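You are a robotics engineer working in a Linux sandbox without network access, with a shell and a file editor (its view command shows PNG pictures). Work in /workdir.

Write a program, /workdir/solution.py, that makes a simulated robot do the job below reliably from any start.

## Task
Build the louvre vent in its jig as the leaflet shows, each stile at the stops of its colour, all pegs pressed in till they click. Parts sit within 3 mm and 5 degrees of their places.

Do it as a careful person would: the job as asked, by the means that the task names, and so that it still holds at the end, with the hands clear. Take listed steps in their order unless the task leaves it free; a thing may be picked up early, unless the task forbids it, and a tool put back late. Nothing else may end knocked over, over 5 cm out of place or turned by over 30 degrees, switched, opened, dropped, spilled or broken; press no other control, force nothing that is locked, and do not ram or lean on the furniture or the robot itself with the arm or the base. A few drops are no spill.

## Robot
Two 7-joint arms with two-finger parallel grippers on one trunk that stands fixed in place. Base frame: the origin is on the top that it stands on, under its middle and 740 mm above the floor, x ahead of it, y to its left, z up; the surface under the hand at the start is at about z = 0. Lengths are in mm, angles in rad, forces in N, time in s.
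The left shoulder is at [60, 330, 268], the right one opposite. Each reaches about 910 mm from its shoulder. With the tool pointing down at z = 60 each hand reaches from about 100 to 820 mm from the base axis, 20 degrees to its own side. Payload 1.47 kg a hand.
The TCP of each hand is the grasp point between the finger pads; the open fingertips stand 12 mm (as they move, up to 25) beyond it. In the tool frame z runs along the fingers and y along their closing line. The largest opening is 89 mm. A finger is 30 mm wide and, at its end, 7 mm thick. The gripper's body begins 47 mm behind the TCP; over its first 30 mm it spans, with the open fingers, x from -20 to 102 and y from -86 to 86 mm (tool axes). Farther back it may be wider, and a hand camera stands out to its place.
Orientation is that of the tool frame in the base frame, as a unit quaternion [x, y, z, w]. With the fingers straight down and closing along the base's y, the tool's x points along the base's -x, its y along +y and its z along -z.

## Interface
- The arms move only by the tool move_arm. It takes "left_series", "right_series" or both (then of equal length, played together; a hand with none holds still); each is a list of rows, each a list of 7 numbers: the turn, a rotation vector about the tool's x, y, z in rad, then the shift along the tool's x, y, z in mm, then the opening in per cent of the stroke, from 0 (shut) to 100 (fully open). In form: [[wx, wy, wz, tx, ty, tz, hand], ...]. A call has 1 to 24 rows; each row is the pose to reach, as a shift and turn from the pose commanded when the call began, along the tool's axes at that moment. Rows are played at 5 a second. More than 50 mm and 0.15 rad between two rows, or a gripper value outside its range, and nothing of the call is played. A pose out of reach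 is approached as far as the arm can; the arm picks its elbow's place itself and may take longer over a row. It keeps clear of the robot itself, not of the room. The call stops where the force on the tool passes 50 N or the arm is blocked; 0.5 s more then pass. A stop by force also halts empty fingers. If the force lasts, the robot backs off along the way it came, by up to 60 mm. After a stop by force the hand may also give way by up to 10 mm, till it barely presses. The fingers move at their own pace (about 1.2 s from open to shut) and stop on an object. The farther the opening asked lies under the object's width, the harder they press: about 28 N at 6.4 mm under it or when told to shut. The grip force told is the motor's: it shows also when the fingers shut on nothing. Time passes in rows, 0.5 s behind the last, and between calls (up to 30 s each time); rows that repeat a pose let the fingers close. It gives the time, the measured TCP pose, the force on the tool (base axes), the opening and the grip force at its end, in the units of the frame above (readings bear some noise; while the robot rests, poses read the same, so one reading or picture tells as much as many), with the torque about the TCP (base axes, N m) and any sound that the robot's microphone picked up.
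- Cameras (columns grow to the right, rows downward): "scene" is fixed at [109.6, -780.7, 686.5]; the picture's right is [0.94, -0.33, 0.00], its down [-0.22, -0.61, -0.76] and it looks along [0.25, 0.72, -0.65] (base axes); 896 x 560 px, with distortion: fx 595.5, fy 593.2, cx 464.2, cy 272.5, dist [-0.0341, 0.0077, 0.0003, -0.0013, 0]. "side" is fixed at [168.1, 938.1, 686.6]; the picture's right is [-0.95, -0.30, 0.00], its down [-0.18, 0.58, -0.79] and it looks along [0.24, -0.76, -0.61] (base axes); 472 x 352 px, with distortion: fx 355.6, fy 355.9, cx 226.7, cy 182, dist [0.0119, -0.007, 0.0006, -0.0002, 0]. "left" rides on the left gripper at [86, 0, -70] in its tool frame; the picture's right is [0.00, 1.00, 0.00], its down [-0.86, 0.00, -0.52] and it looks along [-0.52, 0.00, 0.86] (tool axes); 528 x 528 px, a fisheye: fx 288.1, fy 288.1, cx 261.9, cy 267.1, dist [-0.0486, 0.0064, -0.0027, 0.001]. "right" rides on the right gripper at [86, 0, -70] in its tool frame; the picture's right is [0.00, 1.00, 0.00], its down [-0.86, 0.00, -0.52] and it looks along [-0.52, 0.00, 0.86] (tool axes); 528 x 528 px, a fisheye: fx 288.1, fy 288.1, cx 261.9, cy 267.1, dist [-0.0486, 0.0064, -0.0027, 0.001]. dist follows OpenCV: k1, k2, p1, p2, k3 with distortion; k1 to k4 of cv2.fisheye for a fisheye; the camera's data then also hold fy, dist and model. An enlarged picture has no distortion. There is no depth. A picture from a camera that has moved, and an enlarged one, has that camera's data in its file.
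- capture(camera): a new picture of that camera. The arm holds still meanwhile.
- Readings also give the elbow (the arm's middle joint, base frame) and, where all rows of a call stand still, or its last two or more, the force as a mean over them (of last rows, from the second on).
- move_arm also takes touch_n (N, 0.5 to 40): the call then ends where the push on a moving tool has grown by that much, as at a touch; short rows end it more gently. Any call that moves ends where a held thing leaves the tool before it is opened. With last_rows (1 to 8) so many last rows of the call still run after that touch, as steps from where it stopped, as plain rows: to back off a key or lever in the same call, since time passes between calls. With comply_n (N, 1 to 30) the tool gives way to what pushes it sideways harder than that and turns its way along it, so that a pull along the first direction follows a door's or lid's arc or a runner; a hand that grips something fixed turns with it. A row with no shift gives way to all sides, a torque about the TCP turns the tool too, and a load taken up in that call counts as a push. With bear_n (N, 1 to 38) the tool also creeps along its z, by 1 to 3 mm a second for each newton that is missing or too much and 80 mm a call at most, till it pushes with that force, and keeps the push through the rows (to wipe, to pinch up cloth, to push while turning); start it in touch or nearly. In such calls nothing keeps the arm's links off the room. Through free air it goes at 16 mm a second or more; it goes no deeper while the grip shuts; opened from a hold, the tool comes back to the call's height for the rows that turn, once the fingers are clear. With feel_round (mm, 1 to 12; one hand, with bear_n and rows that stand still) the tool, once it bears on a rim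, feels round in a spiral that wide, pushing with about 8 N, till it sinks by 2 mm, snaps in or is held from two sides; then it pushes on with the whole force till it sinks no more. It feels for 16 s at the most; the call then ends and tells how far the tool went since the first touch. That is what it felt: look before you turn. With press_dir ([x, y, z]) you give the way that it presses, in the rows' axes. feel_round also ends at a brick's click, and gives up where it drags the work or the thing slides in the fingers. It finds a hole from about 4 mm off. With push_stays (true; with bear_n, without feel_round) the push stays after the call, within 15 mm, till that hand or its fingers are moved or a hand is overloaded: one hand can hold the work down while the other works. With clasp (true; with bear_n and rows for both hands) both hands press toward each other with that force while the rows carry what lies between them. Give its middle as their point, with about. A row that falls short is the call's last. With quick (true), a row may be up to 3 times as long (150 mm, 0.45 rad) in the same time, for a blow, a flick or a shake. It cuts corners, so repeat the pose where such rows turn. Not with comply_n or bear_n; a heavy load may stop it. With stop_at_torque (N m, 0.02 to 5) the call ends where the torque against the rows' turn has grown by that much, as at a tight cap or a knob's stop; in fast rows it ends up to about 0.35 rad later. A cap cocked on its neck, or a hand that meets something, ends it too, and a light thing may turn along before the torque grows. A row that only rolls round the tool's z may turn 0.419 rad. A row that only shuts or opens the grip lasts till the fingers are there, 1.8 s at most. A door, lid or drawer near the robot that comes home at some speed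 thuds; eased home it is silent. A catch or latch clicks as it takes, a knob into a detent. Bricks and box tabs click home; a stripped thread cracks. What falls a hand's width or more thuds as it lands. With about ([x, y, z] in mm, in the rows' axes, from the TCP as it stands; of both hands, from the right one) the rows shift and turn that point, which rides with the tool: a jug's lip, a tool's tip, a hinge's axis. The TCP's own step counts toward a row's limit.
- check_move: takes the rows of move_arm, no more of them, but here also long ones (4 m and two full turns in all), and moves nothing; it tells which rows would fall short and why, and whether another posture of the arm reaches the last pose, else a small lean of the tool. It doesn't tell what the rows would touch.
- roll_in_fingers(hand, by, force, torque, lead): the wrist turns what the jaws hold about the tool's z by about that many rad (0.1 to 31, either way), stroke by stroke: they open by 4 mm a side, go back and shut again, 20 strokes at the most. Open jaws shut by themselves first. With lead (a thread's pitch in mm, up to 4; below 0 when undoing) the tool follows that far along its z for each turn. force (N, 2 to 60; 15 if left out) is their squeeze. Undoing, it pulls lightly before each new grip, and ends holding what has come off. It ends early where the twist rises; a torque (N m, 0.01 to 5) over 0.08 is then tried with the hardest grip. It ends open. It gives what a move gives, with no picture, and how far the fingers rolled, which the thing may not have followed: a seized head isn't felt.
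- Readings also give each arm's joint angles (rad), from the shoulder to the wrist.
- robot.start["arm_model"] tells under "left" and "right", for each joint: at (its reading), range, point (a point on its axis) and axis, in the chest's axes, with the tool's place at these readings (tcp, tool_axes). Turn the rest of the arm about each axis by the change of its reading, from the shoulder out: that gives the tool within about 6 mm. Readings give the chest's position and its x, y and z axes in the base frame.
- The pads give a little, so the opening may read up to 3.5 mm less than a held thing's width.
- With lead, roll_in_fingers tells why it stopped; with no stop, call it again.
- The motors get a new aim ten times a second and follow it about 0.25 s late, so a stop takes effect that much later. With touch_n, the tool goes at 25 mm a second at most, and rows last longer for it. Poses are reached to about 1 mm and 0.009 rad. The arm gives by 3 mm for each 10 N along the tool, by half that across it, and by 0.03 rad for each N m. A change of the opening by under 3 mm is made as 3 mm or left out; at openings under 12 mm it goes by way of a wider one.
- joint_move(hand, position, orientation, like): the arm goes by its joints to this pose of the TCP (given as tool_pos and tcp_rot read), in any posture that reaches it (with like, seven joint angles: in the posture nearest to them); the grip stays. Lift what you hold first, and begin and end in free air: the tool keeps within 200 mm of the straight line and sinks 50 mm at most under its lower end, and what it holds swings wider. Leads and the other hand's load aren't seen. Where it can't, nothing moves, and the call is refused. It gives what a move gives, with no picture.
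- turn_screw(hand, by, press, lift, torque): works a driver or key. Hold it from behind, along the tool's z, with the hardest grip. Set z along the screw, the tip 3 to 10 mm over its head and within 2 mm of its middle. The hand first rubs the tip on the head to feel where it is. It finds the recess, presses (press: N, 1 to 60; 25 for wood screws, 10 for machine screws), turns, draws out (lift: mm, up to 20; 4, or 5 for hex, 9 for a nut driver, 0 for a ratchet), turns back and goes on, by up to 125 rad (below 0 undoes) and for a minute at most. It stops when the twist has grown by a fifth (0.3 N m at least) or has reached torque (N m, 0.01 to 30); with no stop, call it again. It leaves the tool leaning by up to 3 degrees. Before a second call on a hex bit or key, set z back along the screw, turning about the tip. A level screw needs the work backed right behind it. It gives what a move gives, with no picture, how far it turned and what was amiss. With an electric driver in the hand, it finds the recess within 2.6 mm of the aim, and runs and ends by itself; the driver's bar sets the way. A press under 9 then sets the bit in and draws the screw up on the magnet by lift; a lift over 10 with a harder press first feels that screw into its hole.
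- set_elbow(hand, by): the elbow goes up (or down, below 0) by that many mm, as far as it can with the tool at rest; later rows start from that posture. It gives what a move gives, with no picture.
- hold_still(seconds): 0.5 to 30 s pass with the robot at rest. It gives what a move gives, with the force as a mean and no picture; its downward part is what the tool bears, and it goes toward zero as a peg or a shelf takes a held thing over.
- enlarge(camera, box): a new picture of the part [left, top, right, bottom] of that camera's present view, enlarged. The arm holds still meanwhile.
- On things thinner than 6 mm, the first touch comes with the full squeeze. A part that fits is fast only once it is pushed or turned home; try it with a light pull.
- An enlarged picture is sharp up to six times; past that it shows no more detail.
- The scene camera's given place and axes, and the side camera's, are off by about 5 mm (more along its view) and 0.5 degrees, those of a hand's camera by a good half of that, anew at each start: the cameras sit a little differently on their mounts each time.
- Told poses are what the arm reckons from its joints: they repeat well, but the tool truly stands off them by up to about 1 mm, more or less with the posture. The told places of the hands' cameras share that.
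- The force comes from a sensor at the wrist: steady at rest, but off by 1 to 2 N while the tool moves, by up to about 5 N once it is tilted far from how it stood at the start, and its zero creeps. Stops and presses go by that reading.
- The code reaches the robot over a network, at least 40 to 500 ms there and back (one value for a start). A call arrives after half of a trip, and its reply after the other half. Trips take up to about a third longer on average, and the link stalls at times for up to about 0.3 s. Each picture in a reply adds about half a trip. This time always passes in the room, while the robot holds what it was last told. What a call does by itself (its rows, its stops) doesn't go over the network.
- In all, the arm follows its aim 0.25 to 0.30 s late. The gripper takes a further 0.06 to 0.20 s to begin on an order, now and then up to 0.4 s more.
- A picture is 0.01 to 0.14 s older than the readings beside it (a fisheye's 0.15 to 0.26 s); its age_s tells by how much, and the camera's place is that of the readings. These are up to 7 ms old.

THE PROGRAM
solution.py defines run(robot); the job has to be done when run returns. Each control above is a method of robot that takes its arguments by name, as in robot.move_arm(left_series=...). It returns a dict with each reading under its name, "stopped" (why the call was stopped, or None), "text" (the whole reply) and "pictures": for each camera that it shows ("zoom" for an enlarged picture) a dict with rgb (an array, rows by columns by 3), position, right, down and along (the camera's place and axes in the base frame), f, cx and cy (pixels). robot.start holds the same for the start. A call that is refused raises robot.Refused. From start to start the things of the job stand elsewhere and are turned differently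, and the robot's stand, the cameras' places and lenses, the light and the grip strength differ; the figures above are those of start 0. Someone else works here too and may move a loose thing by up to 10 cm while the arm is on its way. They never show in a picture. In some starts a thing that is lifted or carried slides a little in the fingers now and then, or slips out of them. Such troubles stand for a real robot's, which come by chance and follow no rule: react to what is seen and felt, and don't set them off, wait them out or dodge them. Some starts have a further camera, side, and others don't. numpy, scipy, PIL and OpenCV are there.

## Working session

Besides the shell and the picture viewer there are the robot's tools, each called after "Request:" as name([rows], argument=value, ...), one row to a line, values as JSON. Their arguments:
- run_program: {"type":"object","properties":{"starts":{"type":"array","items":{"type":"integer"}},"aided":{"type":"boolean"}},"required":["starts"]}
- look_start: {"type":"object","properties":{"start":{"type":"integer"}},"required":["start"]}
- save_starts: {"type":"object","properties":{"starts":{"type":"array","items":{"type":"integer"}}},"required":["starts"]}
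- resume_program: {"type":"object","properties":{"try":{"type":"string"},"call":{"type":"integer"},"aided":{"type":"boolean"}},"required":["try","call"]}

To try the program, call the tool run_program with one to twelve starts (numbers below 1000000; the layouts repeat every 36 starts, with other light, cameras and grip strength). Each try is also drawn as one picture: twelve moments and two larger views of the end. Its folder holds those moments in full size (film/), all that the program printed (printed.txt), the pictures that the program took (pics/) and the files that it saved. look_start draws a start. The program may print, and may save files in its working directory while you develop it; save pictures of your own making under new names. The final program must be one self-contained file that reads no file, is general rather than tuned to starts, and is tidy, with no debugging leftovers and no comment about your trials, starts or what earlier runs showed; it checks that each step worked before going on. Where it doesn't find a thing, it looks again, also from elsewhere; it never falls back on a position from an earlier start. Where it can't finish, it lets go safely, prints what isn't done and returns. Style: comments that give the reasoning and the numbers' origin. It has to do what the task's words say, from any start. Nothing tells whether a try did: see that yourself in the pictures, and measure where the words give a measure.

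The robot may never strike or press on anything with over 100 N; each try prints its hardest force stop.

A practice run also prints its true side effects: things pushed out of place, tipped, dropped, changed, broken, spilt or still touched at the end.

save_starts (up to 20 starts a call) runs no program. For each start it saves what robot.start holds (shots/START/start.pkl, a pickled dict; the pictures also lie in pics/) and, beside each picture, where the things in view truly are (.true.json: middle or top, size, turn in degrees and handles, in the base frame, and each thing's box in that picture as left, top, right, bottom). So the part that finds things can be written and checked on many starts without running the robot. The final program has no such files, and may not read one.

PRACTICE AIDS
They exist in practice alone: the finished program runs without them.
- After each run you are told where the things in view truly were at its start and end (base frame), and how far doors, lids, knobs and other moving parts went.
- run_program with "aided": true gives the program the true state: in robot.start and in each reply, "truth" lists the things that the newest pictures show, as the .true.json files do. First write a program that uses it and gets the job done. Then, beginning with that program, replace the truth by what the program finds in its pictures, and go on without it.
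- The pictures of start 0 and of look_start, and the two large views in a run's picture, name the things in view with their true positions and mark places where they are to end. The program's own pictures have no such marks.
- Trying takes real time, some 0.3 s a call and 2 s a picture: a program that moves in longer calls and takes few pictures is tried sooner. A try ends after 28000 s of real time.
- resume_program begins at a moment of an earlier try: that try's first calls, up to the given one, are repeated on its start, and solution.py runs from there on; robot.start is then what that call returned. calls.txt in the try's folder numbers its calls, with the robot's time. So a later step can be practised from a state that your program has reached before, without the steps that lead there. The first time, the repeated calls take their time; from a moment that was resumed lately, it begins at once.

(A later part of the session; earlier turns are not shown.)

```bash
cd /workdir && cat src/e_arm.py
```

```text
# ---------------------------------------------------------------------------------------------
# One arm. It takes and gives poses in the jig's frame, once it has been told where that is.
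# ---------------------------------------------------------------------------------------------

class Arm:
    WRIST = 220.0       # the wrist lies about this far behind the TCP
    GIVE = np.array([0.15, 0.15, 0.3])      # mm for each newton, along the tool's axes

    def __init__(self, robot, side):
        self.robot, self.side = robot, side
        self.origin, self.mount = np.eye(4), np.eye(4)
        self.clicks = 0
        self.read(robot.start)
        self.aim, self.trust, self.opening = self.told, 1, self.gap
        chest = pose(robot.start["chest position"], np.array(robot.start["chest axes"]).T)
        model = robot.start["arm_model"][side]
        self.told_shoulder = apply(chest, model["point"][1])
        self.told_neighbour = apply(chest, robot.start["arm_model"]["left" if side == "right" else "right"]["point"][1])
        self.sense = float(np.sign(model["axis"][0][2]))        # one arm is the other's mirror image
        picture = robot.start["pictures"][side]
        self.tint = bench_tint(picture["rgb"])
        self.first_view = self.view_of(picture)
        self.camera = inv(self.told) @ self.first_view.told
        self.load = self.grip = None        # the thing in the fingers, and the tool's pose in it
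        self.width = 0.0                    # what the opening read when it was gripped
        self.taken_from = None

    def read(self, reply):
        def reading(name):
            return np.array(reply[f"{self.side}_{name}"], float)

        self.told = pose(reading("tool_pos"), Rotation.from_quat(reading("tcp_rot")).as_matrix())
        self.force, self.gap, self.elbow = reading("force"), float(reading("finger_gap")), reading("elbow")
        self.joints = reading("joint angles")
        self.stopped, self.fell_short = reply["stopped"], "out of reach" in reply["text"]
        self.clicks += any(sound in str(reply.get("heard")) for sound in ("snap", "click"))

    @property
    def tool(self):
        return inv(self.origin) @ self.told

    @property
    def aimed(self):
        return inv(self.origin) @ self.aim

    @property
    def shoulder(self):
        return apply(inv(self.origin), self.told_shoulder)

    def posture(self, tool):
        """The tool's lean, its yaw, the last joint's twist, and the wrist as seen from the shoulder.

        The last joint ends where the camera points back at the shoulder, so the yaw is counted
        on from the opposite side: a way between two such yaws never passes that end.
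        """
        fingers = tool[:3, 2]
        lean = unit(np.cross(-EZ, fingers)) * np.arccos(np.clip(-fingers[2], -1, 1))
        wrist = tool[:3, 3] - self.WRIST * fingers - self.shoulder
        outward = np.arctan2(wrist[1], wrist[0]) - np.pi
        twist = wrap(yaw_of(turn(-lean) @ tool @ DOWN) - outward)
        return lean, outward + twist, twist, wrist

    def cramp(self, tool):
        """By how many mm a pose lies too near the shoulder; below 0 if it does not.

        check_move finds an upright tool in reach from about 190 mm off the shoulder. But once the
        wrist's bending joint (by the arm's model, 247 mm behind the TCP and 76 mm aside) is within
        168 mm of it, the elbow is bent to its end and swings far out. An arm that stands well to
        the jig's right has furniture there.
        """
        fingers = tool[:3, 2]
        behind = tool[:3, 3] - 247 * fingers - self.shoulder
        joint = behind - 76 * unit(behind - fingers * (fingers @ behind))
        folded = 168 - np.linalg.norm(np.maximum(joint, (-np.inf, -np.inf, 0)))
        return max(172 - np.hypot(*self.posture(tool)[3][:2]), folded if self.hemmed else -np.inf)

    @property
    def hemmed(self):
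        return self.shoulder[1] < -200

    def strain(self, tool):
        """How awkward a pose is: 0 in the middle of the arm's ranges, infinite well outside."""
        _, _, twist, wrist = self.posture(tool)
        cramp, far = self.cramp(tool), np.linalg.norm(wrist)
        spot = apply(self.origin, wrist + self.shoulder)[:2]
        near = min(np.linalg.norm(spot - self.told_neighbour[:2]), np.linalg.norm(spot) + 70)
        # check_move finds an upright tool in reach up to about 710 mm off the shoulder. It keeps
        # the wrist some 200 mm from the other shoulder, and 130 from the pole between them.
        if cramp > 0 or far > 745 or abs(twist) > 2.9 or near < 200:
            return np.inf
        return (max(0, 78 + cramp) / 30 + max(0, 38 + cramp) / 10 + max(0, far - 520) / 50
                + max(0, abs(twist) - 2) * 3 + abs(twist) / 10 + max(0, 290 - near) / 20
                + max(0, tool[:3, 2] @ self.outward(tool) - 0.15) * 3)

    def outward(self, tool):
        return unit((tool[:3, 3] - self.shoulder) * (1, 1, 0))

    def drawn_in(self, tool):
        """The pose with the fingers no longer leaning away from the shoulder. Leaning that way they
        line up with the forearm, and a tool that is led round that line ends with its wrist flipped."""
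        outward = self.outward(tool)
        angle = max(0, np.arctan2(tool[:3, 2] @ outward, -tool[2, 2]))
        drawn = pose(tool[:3, 3]) @ turn(np.cross(EZ, outward), angle) @ pose(rotation=tool[:3, :3])
        return drawn if self.strain(drawn) < np.inf else tool

    def blend(self, start, end, part):
        """The pose that part of the way (0 to 1) from start to end."""
        (lean0, yaw0), (lean1, yaw1) = self.posture(start)[:2], self.posture(end)[:2]
        return (pose(start[:3, 3] + part * (end[:3, 3] - start[:3, 3])) @ turn(lean0 + part * (lean1 - lean0))
                @ turn(EZ, yaw0 + part * (yaw1 - yaw0)) @ DOWN)

    def between(self, poses, stride, swing):
        """Poses from the first to the last, by way of the others, at most stride mm and swing rad apart."""
        path = []
        for start, end in zip(poses, poses[1:]):
            (lean0, yaw0), (lean1, yaw1) = self.posture(start)[:2], self.posture(end)[:2]
            angle = np.hypot(np.linalg.norm(lean1 - lean0) * 1.3, yaw1 - yaw0)
            count = int(np.ceil(max(apart(start, end) / stride, angle / swing, 1)))
            path += [self.blend(start, end, (k + 1) / count) for k in range(count)]
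        return path

    def rows(self, path):
        rows, last = [], np.zeros(3)
        for tool in path:
            spin, way = np.split(to_six(inv(self.aimed) @ tool), 2)
            # Past half a turn a rotation vector flips, and the arm would read that as turning back.
            last = min(spin, spin - 2 * np.pi * unit(spin), key=lambda vector: np.linalg.norm(vector - last))
            rows.append([*last.tolist(), *way.tolist(), min(100.0, self.opening / FULL_GAP * 100)])
        return {self.side + "_series": rows}

    def detour(self, start, end):
        """Half way between two poses, but 380 mm from the shoulder: clear of the arm's own foot."""
        hub = self.blend(start, end, 0.5)
        out = hub[:2, 3] - self.shoulder[:2]
        return shift(*(380 * unit(out) - out)) @ hub

    def can_follow(self, poses):
        path = self.between([self.aimed, *poses], 2000, 1.2)
        try:
            return "fall short" not in self.robot.check_move(**self.rows(path))["text"]
        except self.robot.Refused:
            return False

    def reaches(self, poses):
        """Whether the arm gets to the first pose, straight or round about, and on through the others."""
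        return self.can_follow(poses) or self.can_follow([self.detour(self.aimed, poses[0]), *poses])

    def move(self, *poses, opening=None, stride=40.0, **how):
        """Go through the poses. False if a touch, a force or the end of its reach stopped the arm."""
        self.opening = self.opening if opening is None else float(opening)
        path = self.between([self.aimed, *poses], stride, 0.12)
        for first in range(0, len(path), 24):
            part = path[first:first + 24]
            self.read(self.robot.move_arm(**self.rows(part), **how))
            # Rows count from the last aim, which is not told. It is known as long as moves run
            # to their end; after a stop it is guessed from the pose and the force. Each pose
            # reached in free air then refines it: their mean evens out the joints' coarse steps.
            self.aim = self.origin @ part[-1]
            if self.stopped or "bear_n" in how:
                self.aim, self.trust = self.told @ shift(*(-self.GIVE * (self.force @ self.told[:3, :3]))), 0
            elif self.fell_short or (apart(self.aim, self.told) > 4 and np.linalg.norm(self.force) < 6):
                self.fell_short |= apart(self.aim, self.told) > 8
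                self.aim, self.trust = self.told, 0
            elif np.linalg.norm(self.force) < 3 and not how:
                self.trust = min(self.trust + 1, 6)
                self.aim = self.aim @ from_six(to_six(inv(self.aim) @ self.told) / self.trust)
            if self.load and self.gap < self.width - 3:
                raise Gone(f"the {self.load.shape.name} slipped out of the fingers")
            if self.stopped or self.fell_short:
                return False
        return True

    def set_gap(self, opening):
        self.move(self.aimed, opening=opening)

    def raise_elbow(self):
        """Turns of the tool drag the elbow aside and down, until joints come to their ends."""
        wrist = apply(self.told, (0, 0, -self.WRIST)) - self.told_shoulder
        elbow = self.elbow - self.told_shoulder
        aside = unit(np.cross(EZ, wrist)) @ unit(elbow - unit(wrist) * (unit(wrist) @ elbow))
        if abs(aside) > (0.25 if self.hemmed else 0.35):
            self.read(self.robot.set_elbow(hand=self.side, by=250))

    def sweep(self, *poses, opening=None):
        """A long move. A swinging arm leaves its elbow behind, where it may meet the room, so
        the elbow is raised each time the wrist has gone about half a radian round the shoulder,
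        and every few rows where room is short."""
        path, part = self.between([self.aimed, *poses], 40, 0.12), []
        for tool in path:
            part.append(tool)
            start, end = self.posture(self.aimed)[3][:2], self.posture(tool)[3][:2]
            swung = np.linalg.norm(end - start) > 0.45 * np.linalg.norm(start)
            if tool is path[-1] or swung or (self.hemmed and len(part) >= (4 if self.cramp(tool) > -60 else 8)):
                before = self.aimed
                if not self.move(*part, opening=opening):
                    if self.stopped:
                        trouble = Trouble(f"the {self.side} hand was stopped on its way: {self.stopped}")
                        self.move(before)
                        self.raise_elbow()
                        raise trouble
                    return
                self.raise_elbow()
                part = []

    @property
    def wound(self):
        """The upper arm has rolled over, the wrist has flipped, or the last joint is a turn off its
        reckoned twist. The joints then work near their ends."""
        return (abs(self.joints[2]) > 2 or abs(self.joints[4]) > 1.6 or self.joints[5] < 0
                or abs(self.joints[6] + self.sense * self.posture(self.tool)[2]) > 2.2)

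    def roll_back(self):
        """Turn the last joint off its end. There, the tool's pose does not tell which of its ends that is."""
        beyond = self.joints[6] - np.clip(self.joints[6], -2, 2)
        if beyond:
            path = [self.aimed @ turn(EZ, -self.sense * beyond * part) for part in np.linspace(0.125, 1, 8)]
            self.read(self.robot.move_arm(**self.rows(path)))
            self.aim, self.trust = self.told, 0

    def unwind(self):
        """Bring the joints to the middle of their ranges, with the tool where it is, high up."""
        _, _, twist, wrist = self.posture(self.tool)
        like = [self.sense * float(np.arctan2(wrist[1], wrist[0])), 0, 0, 2.0, 0, 1.5, -self.sense * float(twist)]
        self.read(self.robot.joint_move(hand=self.side, position=self.told[:3, 3].tolist(), like=like,
                                        orientation=Rotation.from_matrix(self.told[:3, :3]).as_quat().tolist()))
        self.aim, self.trust = self.told, 0

    def view_of(self, picture):
        fingers = [(self.tool @ middle, half + 1.0) for middle, half in hand_boxes(self.gap)[:7]]
        return View(picture, inv(self.origin), self.mount, fingers, self.tint)

    def look(self, points=None):
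        """A new picture; an enlarged one of the points, if some are given."""
        if points is None:
            return self.view_of(self.robot.capture(camera=self.side)["pictures"][self.side])
        pixels = self.first_view.project(apply(inv(self.tool @ self.camera), points))
        width = self.first_view.rgb.shape[1]
        half = np.clip(np.ptp(pixels, axis=0).max() / 2 + 15, width / 12, width / 3)
        middle = np.clip((pixels.min(0) + pixels.max(0)) / 2, half + 1, width - half - 1)
        frame = np.round(np.r_[middle - half, middle + half]).astype(int).tolist()
        return self.view_of(self.robot.enlarge(camera=self.side, box=frame)["pictures"]["zoom"])
```

```bash
cd /workdir && awk -F'[][]' '$2>=935' runs/056_start105/notes.txt | grep -v "cand\|true-est" | cut -c1-170 | head -30; awk '$1>=944 && $1<=968' runs/056_start105/log.txt | cut -c1-260
```

```text
[959] REFUSED joint_move it found no way there; nothing moved
[959] !! button peg: it found no way there; nothing moved
[966] !! Traceback (most recent call last): /   File "solution.py", line 2712, in run /     (job.attempt(name, step) if hasattr(job, 'attempt') else step()) /      ~~~~~~
[982] !! end 29 button peg 1640s cpu 171s
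944 check_move left {'left_series': 21} 0.3s left hand would fall short: row 14, 15, 16, 17, 18, 19, 20, 21 (row 14: joint 3, 5 at its end (1 is at the shoulder); short by 14.0 mm and 0.087 rad; another posture of the arm reaches the last pose)
945 check_move left {'left_series': 21} 0.3s left hand would fall short: row 12, 13, 14, 15, 16, 17, 18, 19, 20, 21 (row 12: joint 3, 5 at its end (1 is at the shoulder); short by 7.0 mm and 0.052 rad; another posture of the arm reaches the last
946 check_move left {'left_series': 21} 0.3s left hand would fall short: row 6, 7, 8, 9, 10, 11, 12, 13, 14, 15, 16, 17, 18, 19, 20, 21 (row 6: joint 3, 5 at its end (1 is at the shoulder); short by 26.0 mm and 0.087 rad; another posture of the 
947 check_move left {'left_series': 21} 0.3s left hand would fall short: row 5, 6, 7, 8, 9, 10, 11, 12, 13, 14, 15, 16, 17, 18, 19, 20, 21 (row 5: joint 3, 5 at its end (1 is at the shoulder); short by 10.0 mm and 0.052 rad; another posture of t
948 check_move left {'left_series': 21} 0.3s left hand would fall short: row 5, 6, 7, 8, 9, 10, 11, 12, 13, 14, 15, 16, 17, 18, 19, 20, 21 (row 5: joint 3, 5 at its end (1 is at the shoulder); short by 22.0 mm and 0.07 rad; another posture of th
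949 check_move left {'left_series': 2} 0.2s left hand would fall short: row 1, 2 (row 1: joint 3, 5 at its end (1 is at the shoulder); short by 90.0 mm and 0.506 rad; another posture of the arm reaches the last pose)
950 check_move left {'left_series': 2} 0.2s left hand would fall short: row 1, 2 (row 1: joint 3, 5 at its end (1 is at the shoulder); short by 110.0 mm and 0.559 rad; another posture of the arm reaches the last pose)
951 check_move left {'left_series': 3} 0.3s left hand would fall short: row 2, 3 (row 2: joint 3, 5 at its end (1 is at the shoulder); short by 93.0 mm and 0.576 rad; another posture of the arm reaches the last pose)
952 check_move left {'left_series': 3} 0.2s left hand would fall short: row 2, 3 (row 2: joint 3, 5 at its end (1 is at the shoulder); short by 107.0 mm and 0.576 rad; another posture of the arm reaches the last pose)
953 check_move left {'left_series': 3} 0.2s left hand would fall short: row 2, 3 (row 2: joint 3, 5 at its end (1 is at the shoulder); short by 94.0 mm and 0.628 rad; another posture of the arm reaches the last pose)
954 check_move left {'left_series': 3} 0.2s left hand would fall short: row 2, 3 (row 2: joint 3, 5 at its end (1 is at the shoulder); short by 111.0 mm and 0.628 rad; another posture of the arm reaches the last pose)
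955 check_move left {'left_series': 3} 0.3s left hand would fall short: row 2 (row 2: joint 3, 5 at its end (1 is at the shoulder); short by 69.0 mm and 0.559 rad; another posture of the arm reaches the last pose)
956 check_move left {'left_series': 3} 0.2s left hand would fall short: row 2, 3 (row 2: joint 3, 5 at its end (1 is at the shoulder); short by 114.0 mm and 0.733 rad; another posture of the arm reaches the last pose)
957 check_move left {'left_series': 4} 0.2s every row is in reach
958 move_arm left {'left_series': 20} 4.3s 1206.0 [237.9 608.6 329.9] [-0.9 -1.1  0.7] 15.6 [ 0.42  0.24 -1.66  1.75 -2.9  -1.42  2.87] None {'stops so far': '1, the hardest at 50 N'}
959 joint_move REFUSED it found no way there; nothing moved
960 move_arm left {'left_series': 2} 1.0s 1207.2 [237.8 608.2 380.5] [-1.  -1.   0.8] 15.6 [ 0.29  0.38 -1.72  1.59 -2.76 -1.61  2.71] None {'stops so far': '1, the hardest at 50 N'}
961 check_move left {'left_series': 3} 2.9s left hand would fall short: row 2, 3 (row 2: joint 6, 7 at its end (1 is at the shoulder); short by 165.0 mm and 0.349 rad; another posture of the arm reaches the last pose)
962 check_move left {'left_series': 3} 0.2s left hand would fall short: row 2, 3 (row 2: joint 6, 7 at its end (1 is at the shoulder); short by 172.0 mm and 0.367 rad; another posture of the arm reaches the last pose)
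963 check_move left {'left_series': 3} 0.2s left hand would fall short: row 2, 3 (row 2: joint 6, 7 at its end (1 is at the shoulder); short by 155.0 mm and 0.332 rad; another posture of the arm reaches the last pose)
964 check_move left {'left_series': 3} 0.2s left hand would fall short: row 2, 3 (row 2: joint 6, 7 at its end (1 is at the shoulder); short by 160.0 mm and 0.367 rad; another posture of the arm reaches the last pose)
965 check_move left {'left_series': 3} 0.2s left hand would fall short: row 2, 3 (row 2: joint 6, 7 at its end (1 is at the shoulder); short by 144.0 mm and 0.332 rad; another posture of the arm reaches the last pose)
966 check_move left {'left_series': 3} 0.3s left hand would fall short: row 2, 3 (row 2: joint 6, 7 at its end (1 is at the shoulder); short by 148.0 mm and 0.332 rad; another posture of the arm reaches the last pose)
967 move_arm left {'left_series': 2} 1.1s 1212.8 [237.6 608.1 415.2] [-1.  -0.5  0.8] 15.6 [-0.16  0.1  -0.94  1.43 -3.06 -1.66  3.05] None {'left hand out of reach, approached as far as the arm can': 'row 2 (row 2: joint 5, 6, 7 at its end (1 is at the should
968 check_move left {'left_series': 3} 3.1s left hand would fall short: row 2, 3 (row 2: joint 6, 7 at its end (1 is at the shoulder); short by 172.0 mm and 0.349 rad; another posture of the arm reaches the last pose)
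```

```bash
cd /workdir && awk -F'[][]' '$2>=900 && $2<=940' runs/056_start105/notes.txt | grep -v "cand\|true-est" | cut -c1-170 | head -30; awk '$1>=903 && $1<=943' runs/056_start105/log.txt | sed 's/None {.stops so far.*//; s/(1 is at the shoulder)//; s/another posture of the arm reaches the last pose/AP/' | cut -c1-200
```

```text
903 check_move left {'left_series': 3} 0.3s left hand would fall short: row 1, 2, 3 (row 1: joint 1, 3, 5 at its end ; short by 0.0 mm and 0.07 rad; AP)
904 check_move left {'left_series': 3} 0.3s left hand would fall short: row 1, 2, 3 (row 1: joint 1, 3, 5 at its end ; short by 0.0 mm and 0.07 rad; AP)
905 check_move left {'left_series': 3} 0.2s left hand would fall short: row 1, 2, 3 (row 1: joint 1, 3, 5 at its end ; short by 0.0 mm and 0.07 rad; AP)
906 check_move left {'left_series': 4} 0.3s left hand would fall short: row 2, 3, 4 (row 2: joint 1, 3, 5 at its end ; short by 0.0 mm and 0.07 rad; AP)
907 check_move left {'left_series': 4} 0.3s left hand would fall short: row 2, 3, 4 (row 2: joint 1, 3, 5 at its end ; short by 0.0 mm and 0.07 rad; AP)
908 check_move left {'left_series': 4} 0.2s left hand would fall short: row 2, 3, 4 (row 2: joint 1, 3, 5 at its end ; short by 0.0 mm and 0.07 rad; AP)
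909 check_move left {'left_series': 4} 0.2s left hand would fall short: row 2, 3, 4 (row 2: joint 1, 3, 5 at its end ; short by 0.0 mm and 0.07 rad; AP)
910 check_move left {'left_series': 5} 0.2s left hand would fall short: row 2, 3, 4 (row 2: joint 1, 3, 5 at its end ; short by 1.0 mm and 0.14 rad; AP)
911 check_move left {'left_series': 5} 0.2s left hand would fall short: row 2, 3, 4, 5 (row 2: joint 1, 3, 5 at its end ; short by 1.0 mm and 0.14 rad; AP)
912 check_move left {'left_series': 3} 0.3s left hand would fall short: row 1, 2, 3 (row 1: joint 1, 3, 5 at its end ; short by 0.0 mm and 0.07 rad; AP)
913 check_move left {'left_series': 3} 0.2s left hand would fall short: row 1, 2, 3 (row 1: joint 1, 3, 5 at its end ; short by 0.0 mm and 0.07 rad; AP)
914 move_arm left {'left_series': 13} 1.2s 1182.8 [494.4 317.5 125.2] [-1.3 -0.8  0.6] 15.6 [ 3.02 -0.45 -3.03  1.74 -3.08 -0.91  2.45] None {'left hand out of reach, approached as far as the arm can'
915 move_arm left {'left_series': 1} 1.6s 1184.5 [493.8 318.7 164.7] [-1.  -0.9  0.8] 15.6 [ 3.01 -0.4  -3.02  1.69 -3.08 -1.    2.46] 
916 move_arm left {'left_series': 8} 2.4s 1186.8 [493.9 318.2 164.6] [-1.4 -0.8  1. ] 15.6 [ 3.01 -0.4  -3.02  1.69 -3.07 -1.    1.99] 
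917 check_move left {'left_series': 21} 0.5s left hand would fall short: row 13, 14, 15, 16, 17, 18, 19, 20, 21 (row 13: joint 3, 5 at its end ; short by 20.0 mm and 0.122 rad; another posture of the 
918 check_move left {'left_series': 21} 0.4s left hand would fall short: row 13, 14, 15, 16, 17, 18, 19, 20, 21 (row 13: joint 3, 5 at its end ; short by 11.0 mm and 0.07 rad; another posture of the a
919 check_move left {'left_series': 21} 0.4s left hand would fall short: row 14, 15, 16, 17, 18, 19, 20, 21 (row 14: joint 3, 5 at its end ; short by 25.0 mm and 0.122 rad; AP)
920 check_move left {'left_series': 21} 0.4s left hand would fall short: row 14, 15, 16, 17, 18, 19, 20, 21 (row 14: joint 3, 5 at its end ; short by 25.0 mm and 0.122 rad; AP)
921 check_move left {'left_series': 21} 0.4s left hand would fall short: row 13, 14, 15, 16, 17, 18, 19, 20, 21 (row 13: joint 3, 5 at its end ; short by 26.0 mm and 0.122 rad; another posture of the 
922 check_move left {'left_series': 21} 0.4s left hand would fall short: row 6, 7, 8, 9, 10, 11, 12, 13, 14, 15, 16, 17, 18, 19, 20, 21 (row 6: joint 3, 5 at its end ; short by 20.0 mm and 0.087 rad; 
923 check_move left {'left_series': 21} 0.4s left hand would fall short: row 6, 7, 8, 9, 10, 11, 12, 13, 14, 15, 16, 17, 18, 19, 20, 21 (row 6: joint 3, 5 at its end ; short by 32.0 mm and 0.122 rad; 
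924 check_move left {'left_series': 21} 0.4s left hand would fall short: row 5, 6, 7, 8, 9, 10, 11, 12, 13, 14, 15, 16, 17, 18, 19, 20, 21 (row 5: joint 3, 5 at its end ; short by 12.0 mm and 0.052 ra
925 check_move left {'left_series': 3} 0.3s left hand would fall short: row 2, 3 (row 2: joint 3, 5 at its end ; short by 99.0 mm and 0.506 rad; AP)
926 check_move left {'left_series': 3} 0.2s left hand would fall short: row 2, 3 (row 2: joint 3, 5 at its end ; short by 67.0 mm and 0.367 rad; AP)
927 check_move left {'left_series': 3} 0.3s left hand would fall short: row 2, 3 (row 2: joint 3, 5 at its end ; short by 99.0 mm and 0.506 rad; AP)
928 check_move left {'left_series': 3} 0.3s left hand would fall short: row 2, 3 (row 2: joint 3, 5 at its end ; short by 67.0 mm and 0.367 rad; AP)
929 check_move left {'left_series': 4} 0.3s left hand would fall short: row 3, 4 (row 3: joint 3, 5 at its end ; short by 109.0 mm and 0.559 rad; AP)
930 check_move left {'left_series': 4} 0.2s left hand would fall short: row 3, 4 (row 3: joint 3, 5 at its end ; short by 76.0 mm and 0.401 rad; AP)
931 check_move left {'left_series': 4} 0.2s left hand would fall short: row 3, 4 (row 3: joint 3, 5 at its end ; short by 113.0 mm and 0.611 rad; AP)
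932 check_move left {'left_series': 4} 0.2s left hand would fall short: row 3, 4 (row 3: joint 3, 5 at its end ; short by 100.0 mm and 0.559 rad; AP)
933 check_move left {'left_series': 5} 0.2s left hand would fall short: row 3, 4 (row 3: joint 3, 5 at its end ; short by 118.0 mm and 0.646 rad; AP)
934 check_move left {'left_series': 5} 0.2s left hand would fall short: row 3, 4, 5 (row 3: joint 3, 5 at its end ; short by 114.0 mm and 0.646 rad; AP)
935 check_move left {'left_series': 3} 0.2s left hand would fall short: row 2, 3 (row 2: joint 3, 5 at its end ; short by 99.0 mm and 0.506 rad; AP)
936 check_move left {'left_series': 3} 0.2s left hand would fall short: row 2, 3 (row 2: joint 3, 5 at its end ; short by 67.0 mm and 0.367 rad; AP)
937 move_arm left {'left_series': 13} 3.5s 1194.7 [341.2 484.5  75.2] [-0.8 -0.8  0.8] 15.6 [ 2.51 -0.26 -3.08  2.21 -3.05 -0.69  2.62] 
938 move_arm left {'left_series': 16} 0.9s 1195.5 [341.5 484.4  75. ] [-1.1 -1.1  0.9] 15.6 [ 2.51 -0.26 -3.08  2.21 -3.05 -0.69  2.62] None {'left hand out of reach, approached as far as the arm can'
939 move_arm left {'left_series': 1} 0.9s 1196.4 [341.5 484.7 115. ] [-0.9 -1.2  1.2] 15.6 [ 2.49 -0.18 -3.06  2.18 -3.06 -0.8   2.64] 
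940 move_arm left {'left_series': 8} 2.1s 1198.7 [341.7 484.6 114.9] [-1.2 -0.9  0.8] 15.6 [ 2.43 -0.18 -2.99  2.18 -3.08 -0.8   2.02] 
941 check_move left {'left_series': 21} 0.4s left hand would fall short: row 13, 14, 15, 16, 17, 18, 19, 20, 21 (row 13: joint 3, 5 at its end ; short by 5.0 mm and 0.052 rad; another posture of the a
942 check_move left {'left_series': 21} 0.3s left hand would fall short: row 13, 14, 15, 16, 17, 18, 19, 20, 21 (row 13: joint 3, 5 at its end ; short by 5.0 mm and 0.052 rad; another posture of the a
943 check_move left {'left_series': 21} 0.3s left hand would fall short: row 14, 15, 16, 17, 18, 19, 20, 21 (row 14: joint 3, 5 at its end ; short by 14.0 mm and 0.087 rad; AP)
```

```bash
cd /workdir && awk '$1>=715 && $1<=760' runs/056_start106/log.txt | grep -v check_move | sed 's/None {.stops so far.*//; s/(1 is at the shoulder)//; s/another posture of the arm reaches the last pose/AP/' | cut -c1-200 | head -24; echo; awk '$1>=650 && $1<=690' runs/056_start114/log.txt | grep -v check_move | sed 's/None {.stops so far.*//; s/(1 is at the shoulder)//; s/another posture of the arm reaches the last pose/AP/' | cut -c1-200 | head -24
```

```text
715 enlarge None {'camera': 'left', 'box': [191, 261, 328, 397]} 0.8s
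716 move_arm left {'left_series': 1} 1.3s 1137.9 [361.8 399.4  28.2] [ 2.2 -2.2  0. ] 16.0 [ 1.66 -0.41 -2.34  2.5   0.5   0.93 -2.56] None {'left_mean force': [2.34, -1.99, 0.13], 'right_mean force':
717 move_arm left {'left_series': 3} 1.4s 1139.4 [362.1 398.8  62.4] [ 2.2 -1.8  0.2] 16.0 [ 1.58 -0.28 -2.26  2.5   0.56  1.04 -2.55] None
719 move_arm left {'left_series': 7} 2.2s 1143.1 [259.8 290.6  96. ] [ 1.9 -1.7 -0.3] 16.0 [ 2.11  0.99 -2.27  2.98  1.04  1.47 -2.31] None
720 set_elbow left {'hand': 'left', 'by': 250} 1.9s 1145.3 [259.7 290.5  96. ] [ 1.9 -1.9  0. ] 16.0 [ 2.12  0.99 -2.27  2.99  1.03  1.46 -2.3 ] None {'left hand out of reach, approached as far as the
721 move_arm left {'left_series': 3} 2.3s 1147.8 [209.2 234.5 100.7] [ 2.  -1.6  0.1] 16.0 [ 3.06  1.14 -2.64  3.14  0.72  1.26 -1.44] None
722 set_elbow left {'hand': 'left', 'by': 250} 1.0s 1149.0 [209.3 234.4 100.7] [ 2.  -1.7  0. ] 16.0 [ 3.06  1.13 -2.64  3.14  0.72  1.26 -1.44] None {'left hand out of reach, approached as far as the
723 move_arm left {'left_series': 3} 1.0s 1150.2 [209.3 234.4 100.7] [ 1.9 -1.8  0. ] 16.0 [ 3.06  1.13 -2.64  3.14  0.72  1.26 -1.44] None {'left hand out of reach, approached as far as the arm can':
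724 set_elbow left {'hand': 'left', 'by': 250} 1.0s 1151.4 [209.3 234.4 100.7] [ 2.  -1.5  0. ] 16.0 [ 3.06  1.13 -2.64  3.14  0.72  1.26 -1.44] None {'left hand out of reach, approached as far as the
726 move_arm left {'left_series': 11} 3.3s 1155.5 [214.4 333.3 103.5] [ 1.8 -1.9  0.3] 16.0 [ 2.43  1.2  -2.5   3.1   0.68  1.4  -1.37] None
727 set_elbow left {'hand': 'left', 'by': 250} 1.6s 1157.0 [214.  333.4 103.5] [ 1.8 -1.4  0.2] 16.0 [ 2.72  1.09 -2.84  3.13  0.4   1.24 -1.13] None {'left hand out of reach, approached as far as the
728 move_arm left {'left_series': 10} 3.0s 1159.9 [220.  431.3  73.8] [ 1.  -1.8  0.1] 16.0 [ 2.1   0.79 -2.56  3.08  0.55  0.96 -1.07] None
729 set_elbow left {'hand': 'left', 'by': 250} 1.6s 1161.4 [220.4 431.4  73.8] [ 1.5 -1.4  0.1] 16.0 [ 2.35  0.72 -2.89  3.09  0.27  0.88 -0.87] None {'left hand out of reach, approached as far as the
730 move_arm left {'left_series': 12} 3.6s 1164.8 [231.7 548.2  74.3] [ 1.5 -1.6  0.1] 16.0 [ 1.71  0.4  -2.54  2.87  0.36  0.67 -0.52] None
731 move_arm left {'left_series': 13} 3.7s 1168.3 [238.4 608.4 330.9] [ 1.4 -1.5  0.7] 16.0 [ 1.55  0.57 -2.7   2.21  0.23  1.46 -0.24] None
732 joint_move REFUSED it found no way there; nothing moved
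733 move_arm left {'left_series': 2} 1.3s 1170.1 [238.4 608.1 380. ] [ 1.3 -1.1  0.2] 16.0 [ 1.51  0.55 -2.71  2.05  0.22  1.59 -0.25] None
736 move_arm left {'left_series': 15} 4.2s 1179.5 [285.7 518.7  69.7] [ 0.3 -0.5  0.6] 16.0 [ 1.75  0.55 -2.08  2.96  0.43  0.43  0.47] None
737 set_elbow left {'hand': 'left', 'by': 250} 1.8s 1181.2 [286.1 518.9  69.9] [ 0.8 -0.6  0.6] 16.0 [ 2.11  0.39 -2.62  2.97 -0.25  0.41  0.92] None {'left hand out of reach, approached as far as the
738 move_arm left {'left_series': 6} 2.3s 1183.4 [327.1 443.2  62. ] [ 0.3 -0.5  0.9] 16.0 [ 1.98  0.45 -1.96  2.89 -0.34  0.52  1.71] None
739 set_elbow left {'hand': 'left', 'by': 250} 1.4s 1184.9 [327.7 444.   62. ] [ 0.1 -0.2  0.5] 16.0 [ 2.18  0.29 -2.23  2.86 -0.65  0.6   1.92] None {'left hand out of reach, approached as far as the
740 move_arm left {'left_series': 8} 2.6s 1187.4 [366.7 372.6  90.3] [-0.4  0.1  0.7] 16.0 [ 2.19 -0.09 -1.83  2.59 -0.91  1.2   2.67] None
741 move_arm left {'left_series': 13, 'touch_n': 5} 3.4s 1191.0 [366.6 372.5  28.3] [-0.6  0.8  1.6] 16.0 [ 2.42 -0.47 -2.09  2.53 -1.19  1.35  2.94] None
742 move_arm left {'left_series': 1} 1.4s 1192.5 [366.6 372.4  28.3] [-0.3 -0.1  0.8] 22.8 [ 2.42 -0.47 -2.09  2.53 -1.19  1.35  2.94] None {'left_mean force': [-0.38, 0.28, 1.07], 'right_mean force':

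650 move_arm left {'left_series': 1} 1.2s 1060.3 [367.5 343.8  25.4] [-0.1  0.2  0.7] 14.0 [-0.08 -0.06  0.04  2.83 -0.01  0.37  1.85] None {'left_mean force': [0.07, 0.09, 0.62], 'right_mean force': 
651 move_arm left {'left_series': 3} 1.4s 1061.9 [367.3 343.8  50.6] [-0.1  0.3  0.5] 14.0 [-0.07 -0.16  0.04  2.82  0.    0.48  1.84] None
655 move_arm left {'left_series': 17} 3.2s 1068.1 [353.3 388.1 110.8] [0.  0.  0.6] 26.0 [ 0.3  -0.47 -0.81  2.8   0.17  0.74 -0.36] None
656 move_arm left {'left_series': 15} 2.9s 1072.0 [340.1 426.6  76.8] [0.  0.3 0.2] 26.0 [ 0.76 -0.85 -1.7   2.65 -0.14  0.85 -1.92] None
657 set_elbow left {'hand': 'left', 'by': 250} 1.3s 1073.9 [340.7 426.8  76.8] [-0.2  0.4  0.2] 26.0 [ 1.05 -0.19 -1.88  2.61  0.66  1.03 -2.56] None {'left hand out of reach, approached as far as the
658 enlarge None {'camera': 'left', 'box': [212, 204, 316, 307]} 0.9s
659 move_arm left {'left_series': 5, 'touch_n': 6} 3.7s 1080.5 [350.3 373.8  29.1] [ 0.1 -0.1  0.6] 26.0 [ 1.21 -0.36 -1.9   2.77  0.86  0.66 -2.59] None
660 enlarge None {'camera': 'left', 'box': [197, 258, 333, 394]} 0.9s
661 move_arm left {'left_series': 1} 1.7s 1083.0 [350.2 373.9  29.1] [-0.1  0.   0.3] 16.0 [ 1.21 -0.36 -1.9   2.77  0.86  0.66 -2.59] None {'left_mean force': [-0.15, -0.1, 0.56], 'right_mean force':
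662 move_arm left {'left_series': 3} 2.0s 1084.6 [350.5 373.2  64.3] [-0.1 -0.2  0.3] 16.0 [ 0.71 -0.2  -1.38  2.79  0.91  0.83 -2.54] None
664 move_arm left {'left_series': 9} 3.0s 1089.2 [261.1 281.6  99.3] [0.  0.3 0.6] 16.0 [ 2.13  1.19 -2.21  3.01  1.12  1.58 -1.94] None
665 set_elbow left {'hand': 'left', 'by': 250} 1.7s 1090.9 [261.3 282.1  98.8] [0.1 0.3 0.3] 15.6 [ 2.72  0.82 -2.78  3.07  0.73  1.09 -1.61] None {'left hand out of reach, approached as far as the ar
666 move_arm left {'left_series': 3} 1.6s 1092.5 [212.9 233.6 103.2] [ 0.2 -0.1  0.3] 15.6 [ 3.06  1.16 -2.59  3.13  0.73  1.26 -1.15] None
667 set_elbow left {'hand': 'left', 'by': 250} 1.1s 1093.8 [213.  233.5 103.3] [0.1 0.3 0.4] 15.6 [ 3.06  1.16 -2.59  3.13  0.73  1.26 -1.15] None {'left hand out of reach, approached as far as the ar
668 move_arm left {'left_series': 3} 1.1s 1095.0 [212.8 232.5 102.1] [0.1 0.1 0.6] 15.6 [ 3.06  1.16 -2.58  3.13  0.74  1.26 -1.15] None {'left hand out of reach, approached as far as the arm can': "r
669 set_elbow left {'hand': 'left', 'by': 250} 1.1s 1096.2 [212.8 232.5 102.2] [0.1 0.1 0.4] 15.6 [ 3.06  1.16 -2.58  3.13  0.74  1.26 -1.15] None {'left hand out of reach, approached as far as the ar
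671 move_arm left {'left_series': 6} 2.5s 1099.2 [216.6 331.9 105.7] [ 0.2 -0.2  0.6] 15.6 [ 2.45  1.24 -2.48  3.1   0.69  1.41 -1.16] None
672 set_elbow left {'hand': 'left', 'by': 250} 1.9s 1100.8 [216.7 331.5 105.6] [-0.1  0.1  0.8] 15.6 [ 2.83  1.09 -2.92  3.14  0.31  1.21 -0.83] None {'left hand out of reach, approached as far as the
673 move_arm left {'left_series': 5} 2.8s 1102.9 [223.6 429.2  75.5] [-0.2  0.1  0.8] 15.6 [ 2.19  0.8  -2.62  3.09  0.51  0.93 -0.87] None
674 move_arm left {'left_series': 6} 2.2s 1105.1 [232.5 547.9  75.8] [-0.2  0.3  0.8] 15.6 [ 1.69  0.41 -2.52  2.87  0.39  0.68 -0.5 ] None
675 move_arm left {'left_series': 10} 3.4s 1108.0 [238.4 607.3 330.8] [-0.2  0.3  0.8] 15.6 [ 1.54  0.57 -2.7   2.21  0.24  1.47 -0.25] None
676 joint_move REFUSED it found no way there; nothing moved
677 move_arm left {'left_series': 2} 1.4s 1110.0 [238.7 606.8 379.9] [-0.1  0.4  1.1] 15.6 [ 1.53  0.55 -2.72  2.05  0.22  1.6  -0.24] None
680 move_arm left {'left_series': 24} 6.1s 1120.1 [339.5 432.5  59.4] [-0.2  0.4  0.4] 15.6 [ 1.68 -0.06 -2.41  2.61  0.68  0.98 -1.94] None
```

```bash
cd /workdir && awk -F'[][]' '$2>=965 && $2<=1420' runs/056_start109/notes.txt | grep -v "cand\|true-est\|fallen\|still" | cut -c1-170 | head -40; awk '$1>=1080 && $1<=1120' runs/056_start109/log.txt | grep -v check_move | sed 's/None {.stops so far.*//; s/(1 is at the shoulder)//; s/another posture of the arm reaches the last pose/AP/' | cut -c1-170 | head -24
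```

```text
[968] DROPPED button peg <[ 20.8  78.2 -24.8] [ 61.7 322.6 148.6]>
[969] !! button peg: the button peg slipped out of the fingers
[981] close [ 75.18 284.1    4.  ] 0.72
[983] take <[ -0.4 117.3   0.2] [-17.   -0.1  53.9]> (np.float64(16.0), np.float64(21.0), 3.7, 2)
[986] confirm button peg left 0.63 <[0.3 0.1 0.8] [-1.8  0.2  0.7]>
[988] confirm button peg left 0.60 <[-0. -1.  0.] [-0.8 -0.3 -0.5]>
[997] take <[ -0.5 148.8   0.1] [-18.   -0.1  46.7]> (np.float64(16.0), np.float64(26.0), 0.0, 0)
[1001] confirm button peg left 0.71 <[-2.   0.1  0.7] [ 2.6 -0.2 -0.6]>
[1003] confirm button peg left 0.66 <[0.  0.6 0. ] [-0.6 -0.5  0.2]>
[1024] held 0.66 <[-2.7 -0.5 -0. ] [-0.1 -0.6 -0.5]>
[1024] holder 0.69 <[ 0.  -0.   0.1] [ 0.  -0.1  0. ]>
[1026] in 17.51 <[-0.3 -0.1 -0. ] [  1.1  -0.2 -16. ]> [-2.8 -0.2  3.8] [-0.09 -0.19  0.  ]
[1030] ===== 30 button peg 2055s
[1113] !! button peg: the left hand fell short of its aim
[1173] take <[-155.9   90.     0. ] [ 0.  -0.  52.4]> (np.float64(16.0), np.float64(26.0), 0, 0)
[1215] !! button peg: the left hand fell short of its aim
[1322] take <[-148.8   85.9   18.7] [ 3.1 -5.4 55.3]> (np.float64(16.0), np.float64(26.0), 2.0, 0)
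[1338] !! button peg: the right hand fell short of its aim
[1382] !! button peg: the right hand was stopped on its way: stopped in row 4 (right hand): the force on the tool passed its limit at 50 N (the readings are from after th
[1385] !! button peg: the right hand was stopped on its way: stopped in row 4 (left hand): the force on the tool passed its limit at 86 N (the readings are from after the
[1411] take <[-119.7  119.7   15. ] [-0.  -6.2 55.3]> (np.float64(16.0), np.float64(26.0), 2.0, 0)
[1417] !! button peg: the right hand fell short of its aim
1084 move_arm left {'left_series': 22} 1.1s 1472.6 [444.5 -43.4 172.5] [-1.3 -0.2 -1. ] 0.0 [ 3.06 -1.02 -1.59  1.8  -1.42  1.8  -0.96] None {'left hand out of reach, app
1085 set_elbow left {'hand': 'left', 'by': 250} 0.8s 1473.5 [444.6 -43.4 172.5] [-1.2  0.  -0.9] 0.0 [ 3.06 -1.   -1.61  1.8  -1.41  1.79 -0.96] None {'left hand out of r
1098 move_arm left {'left_series': 22} 0.7s 1477.2 [445.  -43.5 172.8] [-0.8 -0.2 -0.7] 0.0 [ 3.06 -1.03 -1.59  1.79 -1.42  1.81 -0.96] None {'left hand out of reach, app
1099 set_elbow left {'hand': 'left', 'by': 250} 0.7s 1478.2 [444.6 -43.2 172.2] [-1.3  0.  -1.1] 0.0 [ 3.06 -1.01 -1.61  1.8  -1.41  1.79 -0.96] None {'left hand out of r
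1112 move_arm left {'left_series': 22} 0.6s 1481.9 [444.8 -42.7 172.4] [-1.2 -0.1 -1.3] 0.0 [ 3.06 -1.02 -1.59  1.8  -1.42  1.81 -0.96] None {'left hand out of reach, app
1113 set_elbow left {'hand': 'left', 'by': 250} 0.6s 1482.8 [445.4 -42.3 172.3] [-1.4 -0.1 -0.8] 0.0 [ 3.06 -1.   -1.61  1.8  -1.41  1.79 -0.96] None {'left hand out of r
```

```bash
cd /workdir && grep -h "joint_move" runs/05[1-6]*/log.txt | awk '{print $2, $3}' | sort | uniq -c; grep -c "joint_move REFUSED" runs/05[1-6]*/log.txt | grep -v ":0"; grep -h "hand on the other\|on the robot" runs/0*/notes.txt | cut -c1-150 | wc -l;  grep -l "hand on the other\|on the robot" runs/0*/notes.txt
```

```text
      4 joint_move REFUSED
     26 joint_move left
     30 joint_move right
runs/051_start56/log.txt:1
runs/056_start105/log.txt:1
runs/056_start106/log.txt:1
runs/056_start114/log.txt:1
4
runs/056_start109/notes.txt
```

```bash
cd /workdir && f(){ awk -v a=$2 -v b=$3 '$1>=a && $1<=b' runs/$1/log.txt | grep -v "check_move\|enlarge\|capture" | sed "s/None {.*//; s/(1 is at the shoulder)//; s/{'left_series': /L/; s/{'right_series': /R/; s/move_arm //; s/ [0-9.]*s [0-9.]* / /" | cut -c1-150; }; f 056_start109 993 1060; awk '$1>=1031 && $1<=1050' runs/056_start109/log.txt | grep check_move | cut -c1-200 | head -8
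```

```text
993 left L8, 'touch_n': 5} [389.  423.4  28.5] [ 0.8 -0.5  1.8] 16.1 [ 1.33 -0.18 -1.75  2.73  0.36  0.38 -1.84] stopped in row 8 (left hand): the for
994 left L1} [389.  423.4  28.5] [ 0.3 -0.1  1.4] 22.8 [ 1.33 -0.18 -1.75  2.73  0.36  0.38 -1.84] 
995 left L3} [384.9 430.2  52.2] [ 0.3 -0.2  0.8] 22.8 [ 0.8  -0.19 -1.25  2.73  0.29  0.47 -1.8 ] 
999 left L12} [366.3 463.4  77.9] [ 1.9 -0.2  0.6] 25.5 [ 0.85 -0.59 -1.75  2.6   0.29  0.78 -2.15] 
1000 set_elbow left {'hand': 'left', 'by': 250} [366.6 463.3  77.8] [1.7 0.  0.7] 25.5 [ 1.36 -0.17 -2.22  2.55  0.79  1.   -2.53] 
1002 left L4, 'touch_n': 6} [390.1 415.9  28.9] [1.7 0.  0.6] 25.5 [ 1.5  -0.37 -2.2   2.61  0.9   0.71 -2.57] 
1004 left L1} [390.1 416.   28.9] [ 1.7 -0.1  0.7] 16.1 [ 1.5  -0.37 -2.2   2.62  0.9   0.71 -2.57] 
1005 left L3} [390.9 415.8  64.4] [ 1.6 -0.2  0.3] 16.1 [ 1.41 -0.18 -2.1   2.62  0.96  0.87 -2.53] 
1007 left L11} [451.5 319.7  93.1] [ 1.1 -0.6  1.1] 16.1 [ 1.74  0.09 -1.95  2.58  1.06  0.78 -2.33] 
1008 left L9} [501.7 203.   92.4] [ 0.2 -0.5  0.5] 16.1 [ 2.21 -0.14 -1.96  2.55  0.3   0.21 -1.75] 
1009 left L9} [503.2  69.9 105. ] [-0.4 -0.3  0.2] 16.1 [ 2.76 -0.34 -2.18  2.24 -0.87  0.6  -0.87] 
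1010 left L12} [476.  -47.6 135. ] [-1.9 -0.3 -0.8] 16.1 [ 3.06 -1.22 -1.57  1.73 -1.57  1.84 -0.95] 
1011 set_elbow left {'hand': 'left', 'by': 250} [476.3 -47.1 134.7] [-1.2  0.1 -0.8] 16.1 [ 3.06 -1.2  -1.58  1.73 -1.55  1.82 -0.95] 
1021 left L5} [438.7 -45.9 119. ] [-1.1 -0.1 -1. ] 16.1 [ 3.03 -1.16 -1.6   1.93 -1.6   1.79 -0.85] 
1022 set_elbow left {'hand': 'left', 'by': 250} [438.8 -45.9 119.1] [-1.   0.  -0.9] 16.1 [ 3.05 -0.96 -1.73  1.93 -1.46  1.6  -0.86] 
1023 set_elbow left {'hand': 'left', 'by': 250} [438.8 -45.9 119. ] [-1.1 -0.3 -0.9] 16.1 [ 3.06 -0.94 -1.76  1.93 -1.44  1.58 -0.86] 
1025 left L1} [441.3 -48.2 116.4] [-1.6 -0.2 -1.4] 16.1 [ 3.06 -1.2  -1.6   1.88 -1.61  1.83 -0.87] 
1026 left L8, 'touch_n': 6} [442.9 -47.3  96.8] [-2.8 -0.2  3.8] 16.1 [ 3.06 -1.37 -1.53  1.89 -1.75  1.94 -0.88] 
1027 left L1} [443.1 -47.6  96.8] [-2.9  1.3  0.4] 16.1 [ 3.06 -1.36 -1.54  1.89 -1.75  1.94 -0.88] 
1028 left L1} [443.5 -47.5  97.1] [-1.  -0.1 -1. ] 22.8 [ 3.06 -1.36 -1.54  1.89 -1.75  1.94 -0.87] 
1029 left L3} [441.2 -48.  104.7] [-1.2 -0.1 -0.9] 22.8 [ 3.06 -1.32 -1.54  1.89 -1.71  1.92 -0.87] 
1040 left L14} [442.1 -46.4 142.2] [-1.1 -0.1 -1. ] 22.8 [ 3.06 -1.11 -1.6   1.85 -1.52  1.81 -0.91] 
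1041 set_elbow left {'hand': 'left', 'by': 250} [442.  -46.5 141.8] [-1.2 -0.1 -1. ] 22.8 [ 3.06 -1.11 -1.6   1.85 -1.52  1.81 -0.91] 
1054 left L13} [443.7 -44.9 141.6] [-1.4 -0.5 -1. ] 22.8 [ 3.06 -1.11 -1.6   1.84 -1.51  1.81 -0.91] 
1055 set_elbow left {'hand': 'left', 'by': 250} [443.6 -44.9 141.7] [-1.4 -0.5 -1. ] 22.8 [ 3.06 -1.11 -1.6   1.84 -1.51  1.81 -0.91] 
1031 check_move left {'left_series': 6} 0.6s left hand would fall short: row 2 (row 2: joint 1 at its end (1 is at the shoulder); short by 1.0 mm and 0.105 rad; another posture of the arm reaches the 
1032 check_move left {'left_series': 6} 0.3s left hand would fall short: row 2 (row 2: joint 1 at its end (1 is at the shoulder); short by 1.0 mm and 0.105 rad; another posture of the arm reaches the 
1033 check_move left {'left_series': 6} 0.2s left hand would fall short: row 2 (row 2: joint 1 at its end (1 is at the shoulder); short by 1.0 mm and 0.105 rad; another posture of the arm reaches the 
1034 check_move left {'left_series': 6} 0.2s left hand would fall short: row 2 (row 2: joint 1 at its end (1 is at the shoulder); short by 1.0 mm and 0.105 rad; another posture of the arm reaches the 
1035 check_move left {'left_series': 6} 0.2s left hand would fall short: row 2 (row 2: joint 1 at its end (1 is at the shoulder); short by 0.0 mm and 0.105 rad; another posture of the arm reaches the 
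1036 check_move left {'left_series': 6} 0.3s left hand would fall short: row 2 (row 2: joint 1 at its end (1 is at the shoulder); short by 0.0 mm and 0.105 rad; another posture of the arm reaches the 
1037 check_move left {'left_series': 7} 0.2s left hand would fall short: row 1, 2, 3 (row 1: joint 1 at its end (1 is at the shoulder); short by 23.0 mm and 0.0 rad; another posture of the arm reaches
1038 check_move left {'left_series': 7} 0.2s left hand would fall short: row 1, 2, 3 (row 1: joint 1 at its end (1 is at the shoulder); short by 23.0 mm and 0.0 rad; another posture of the arm reaches
```

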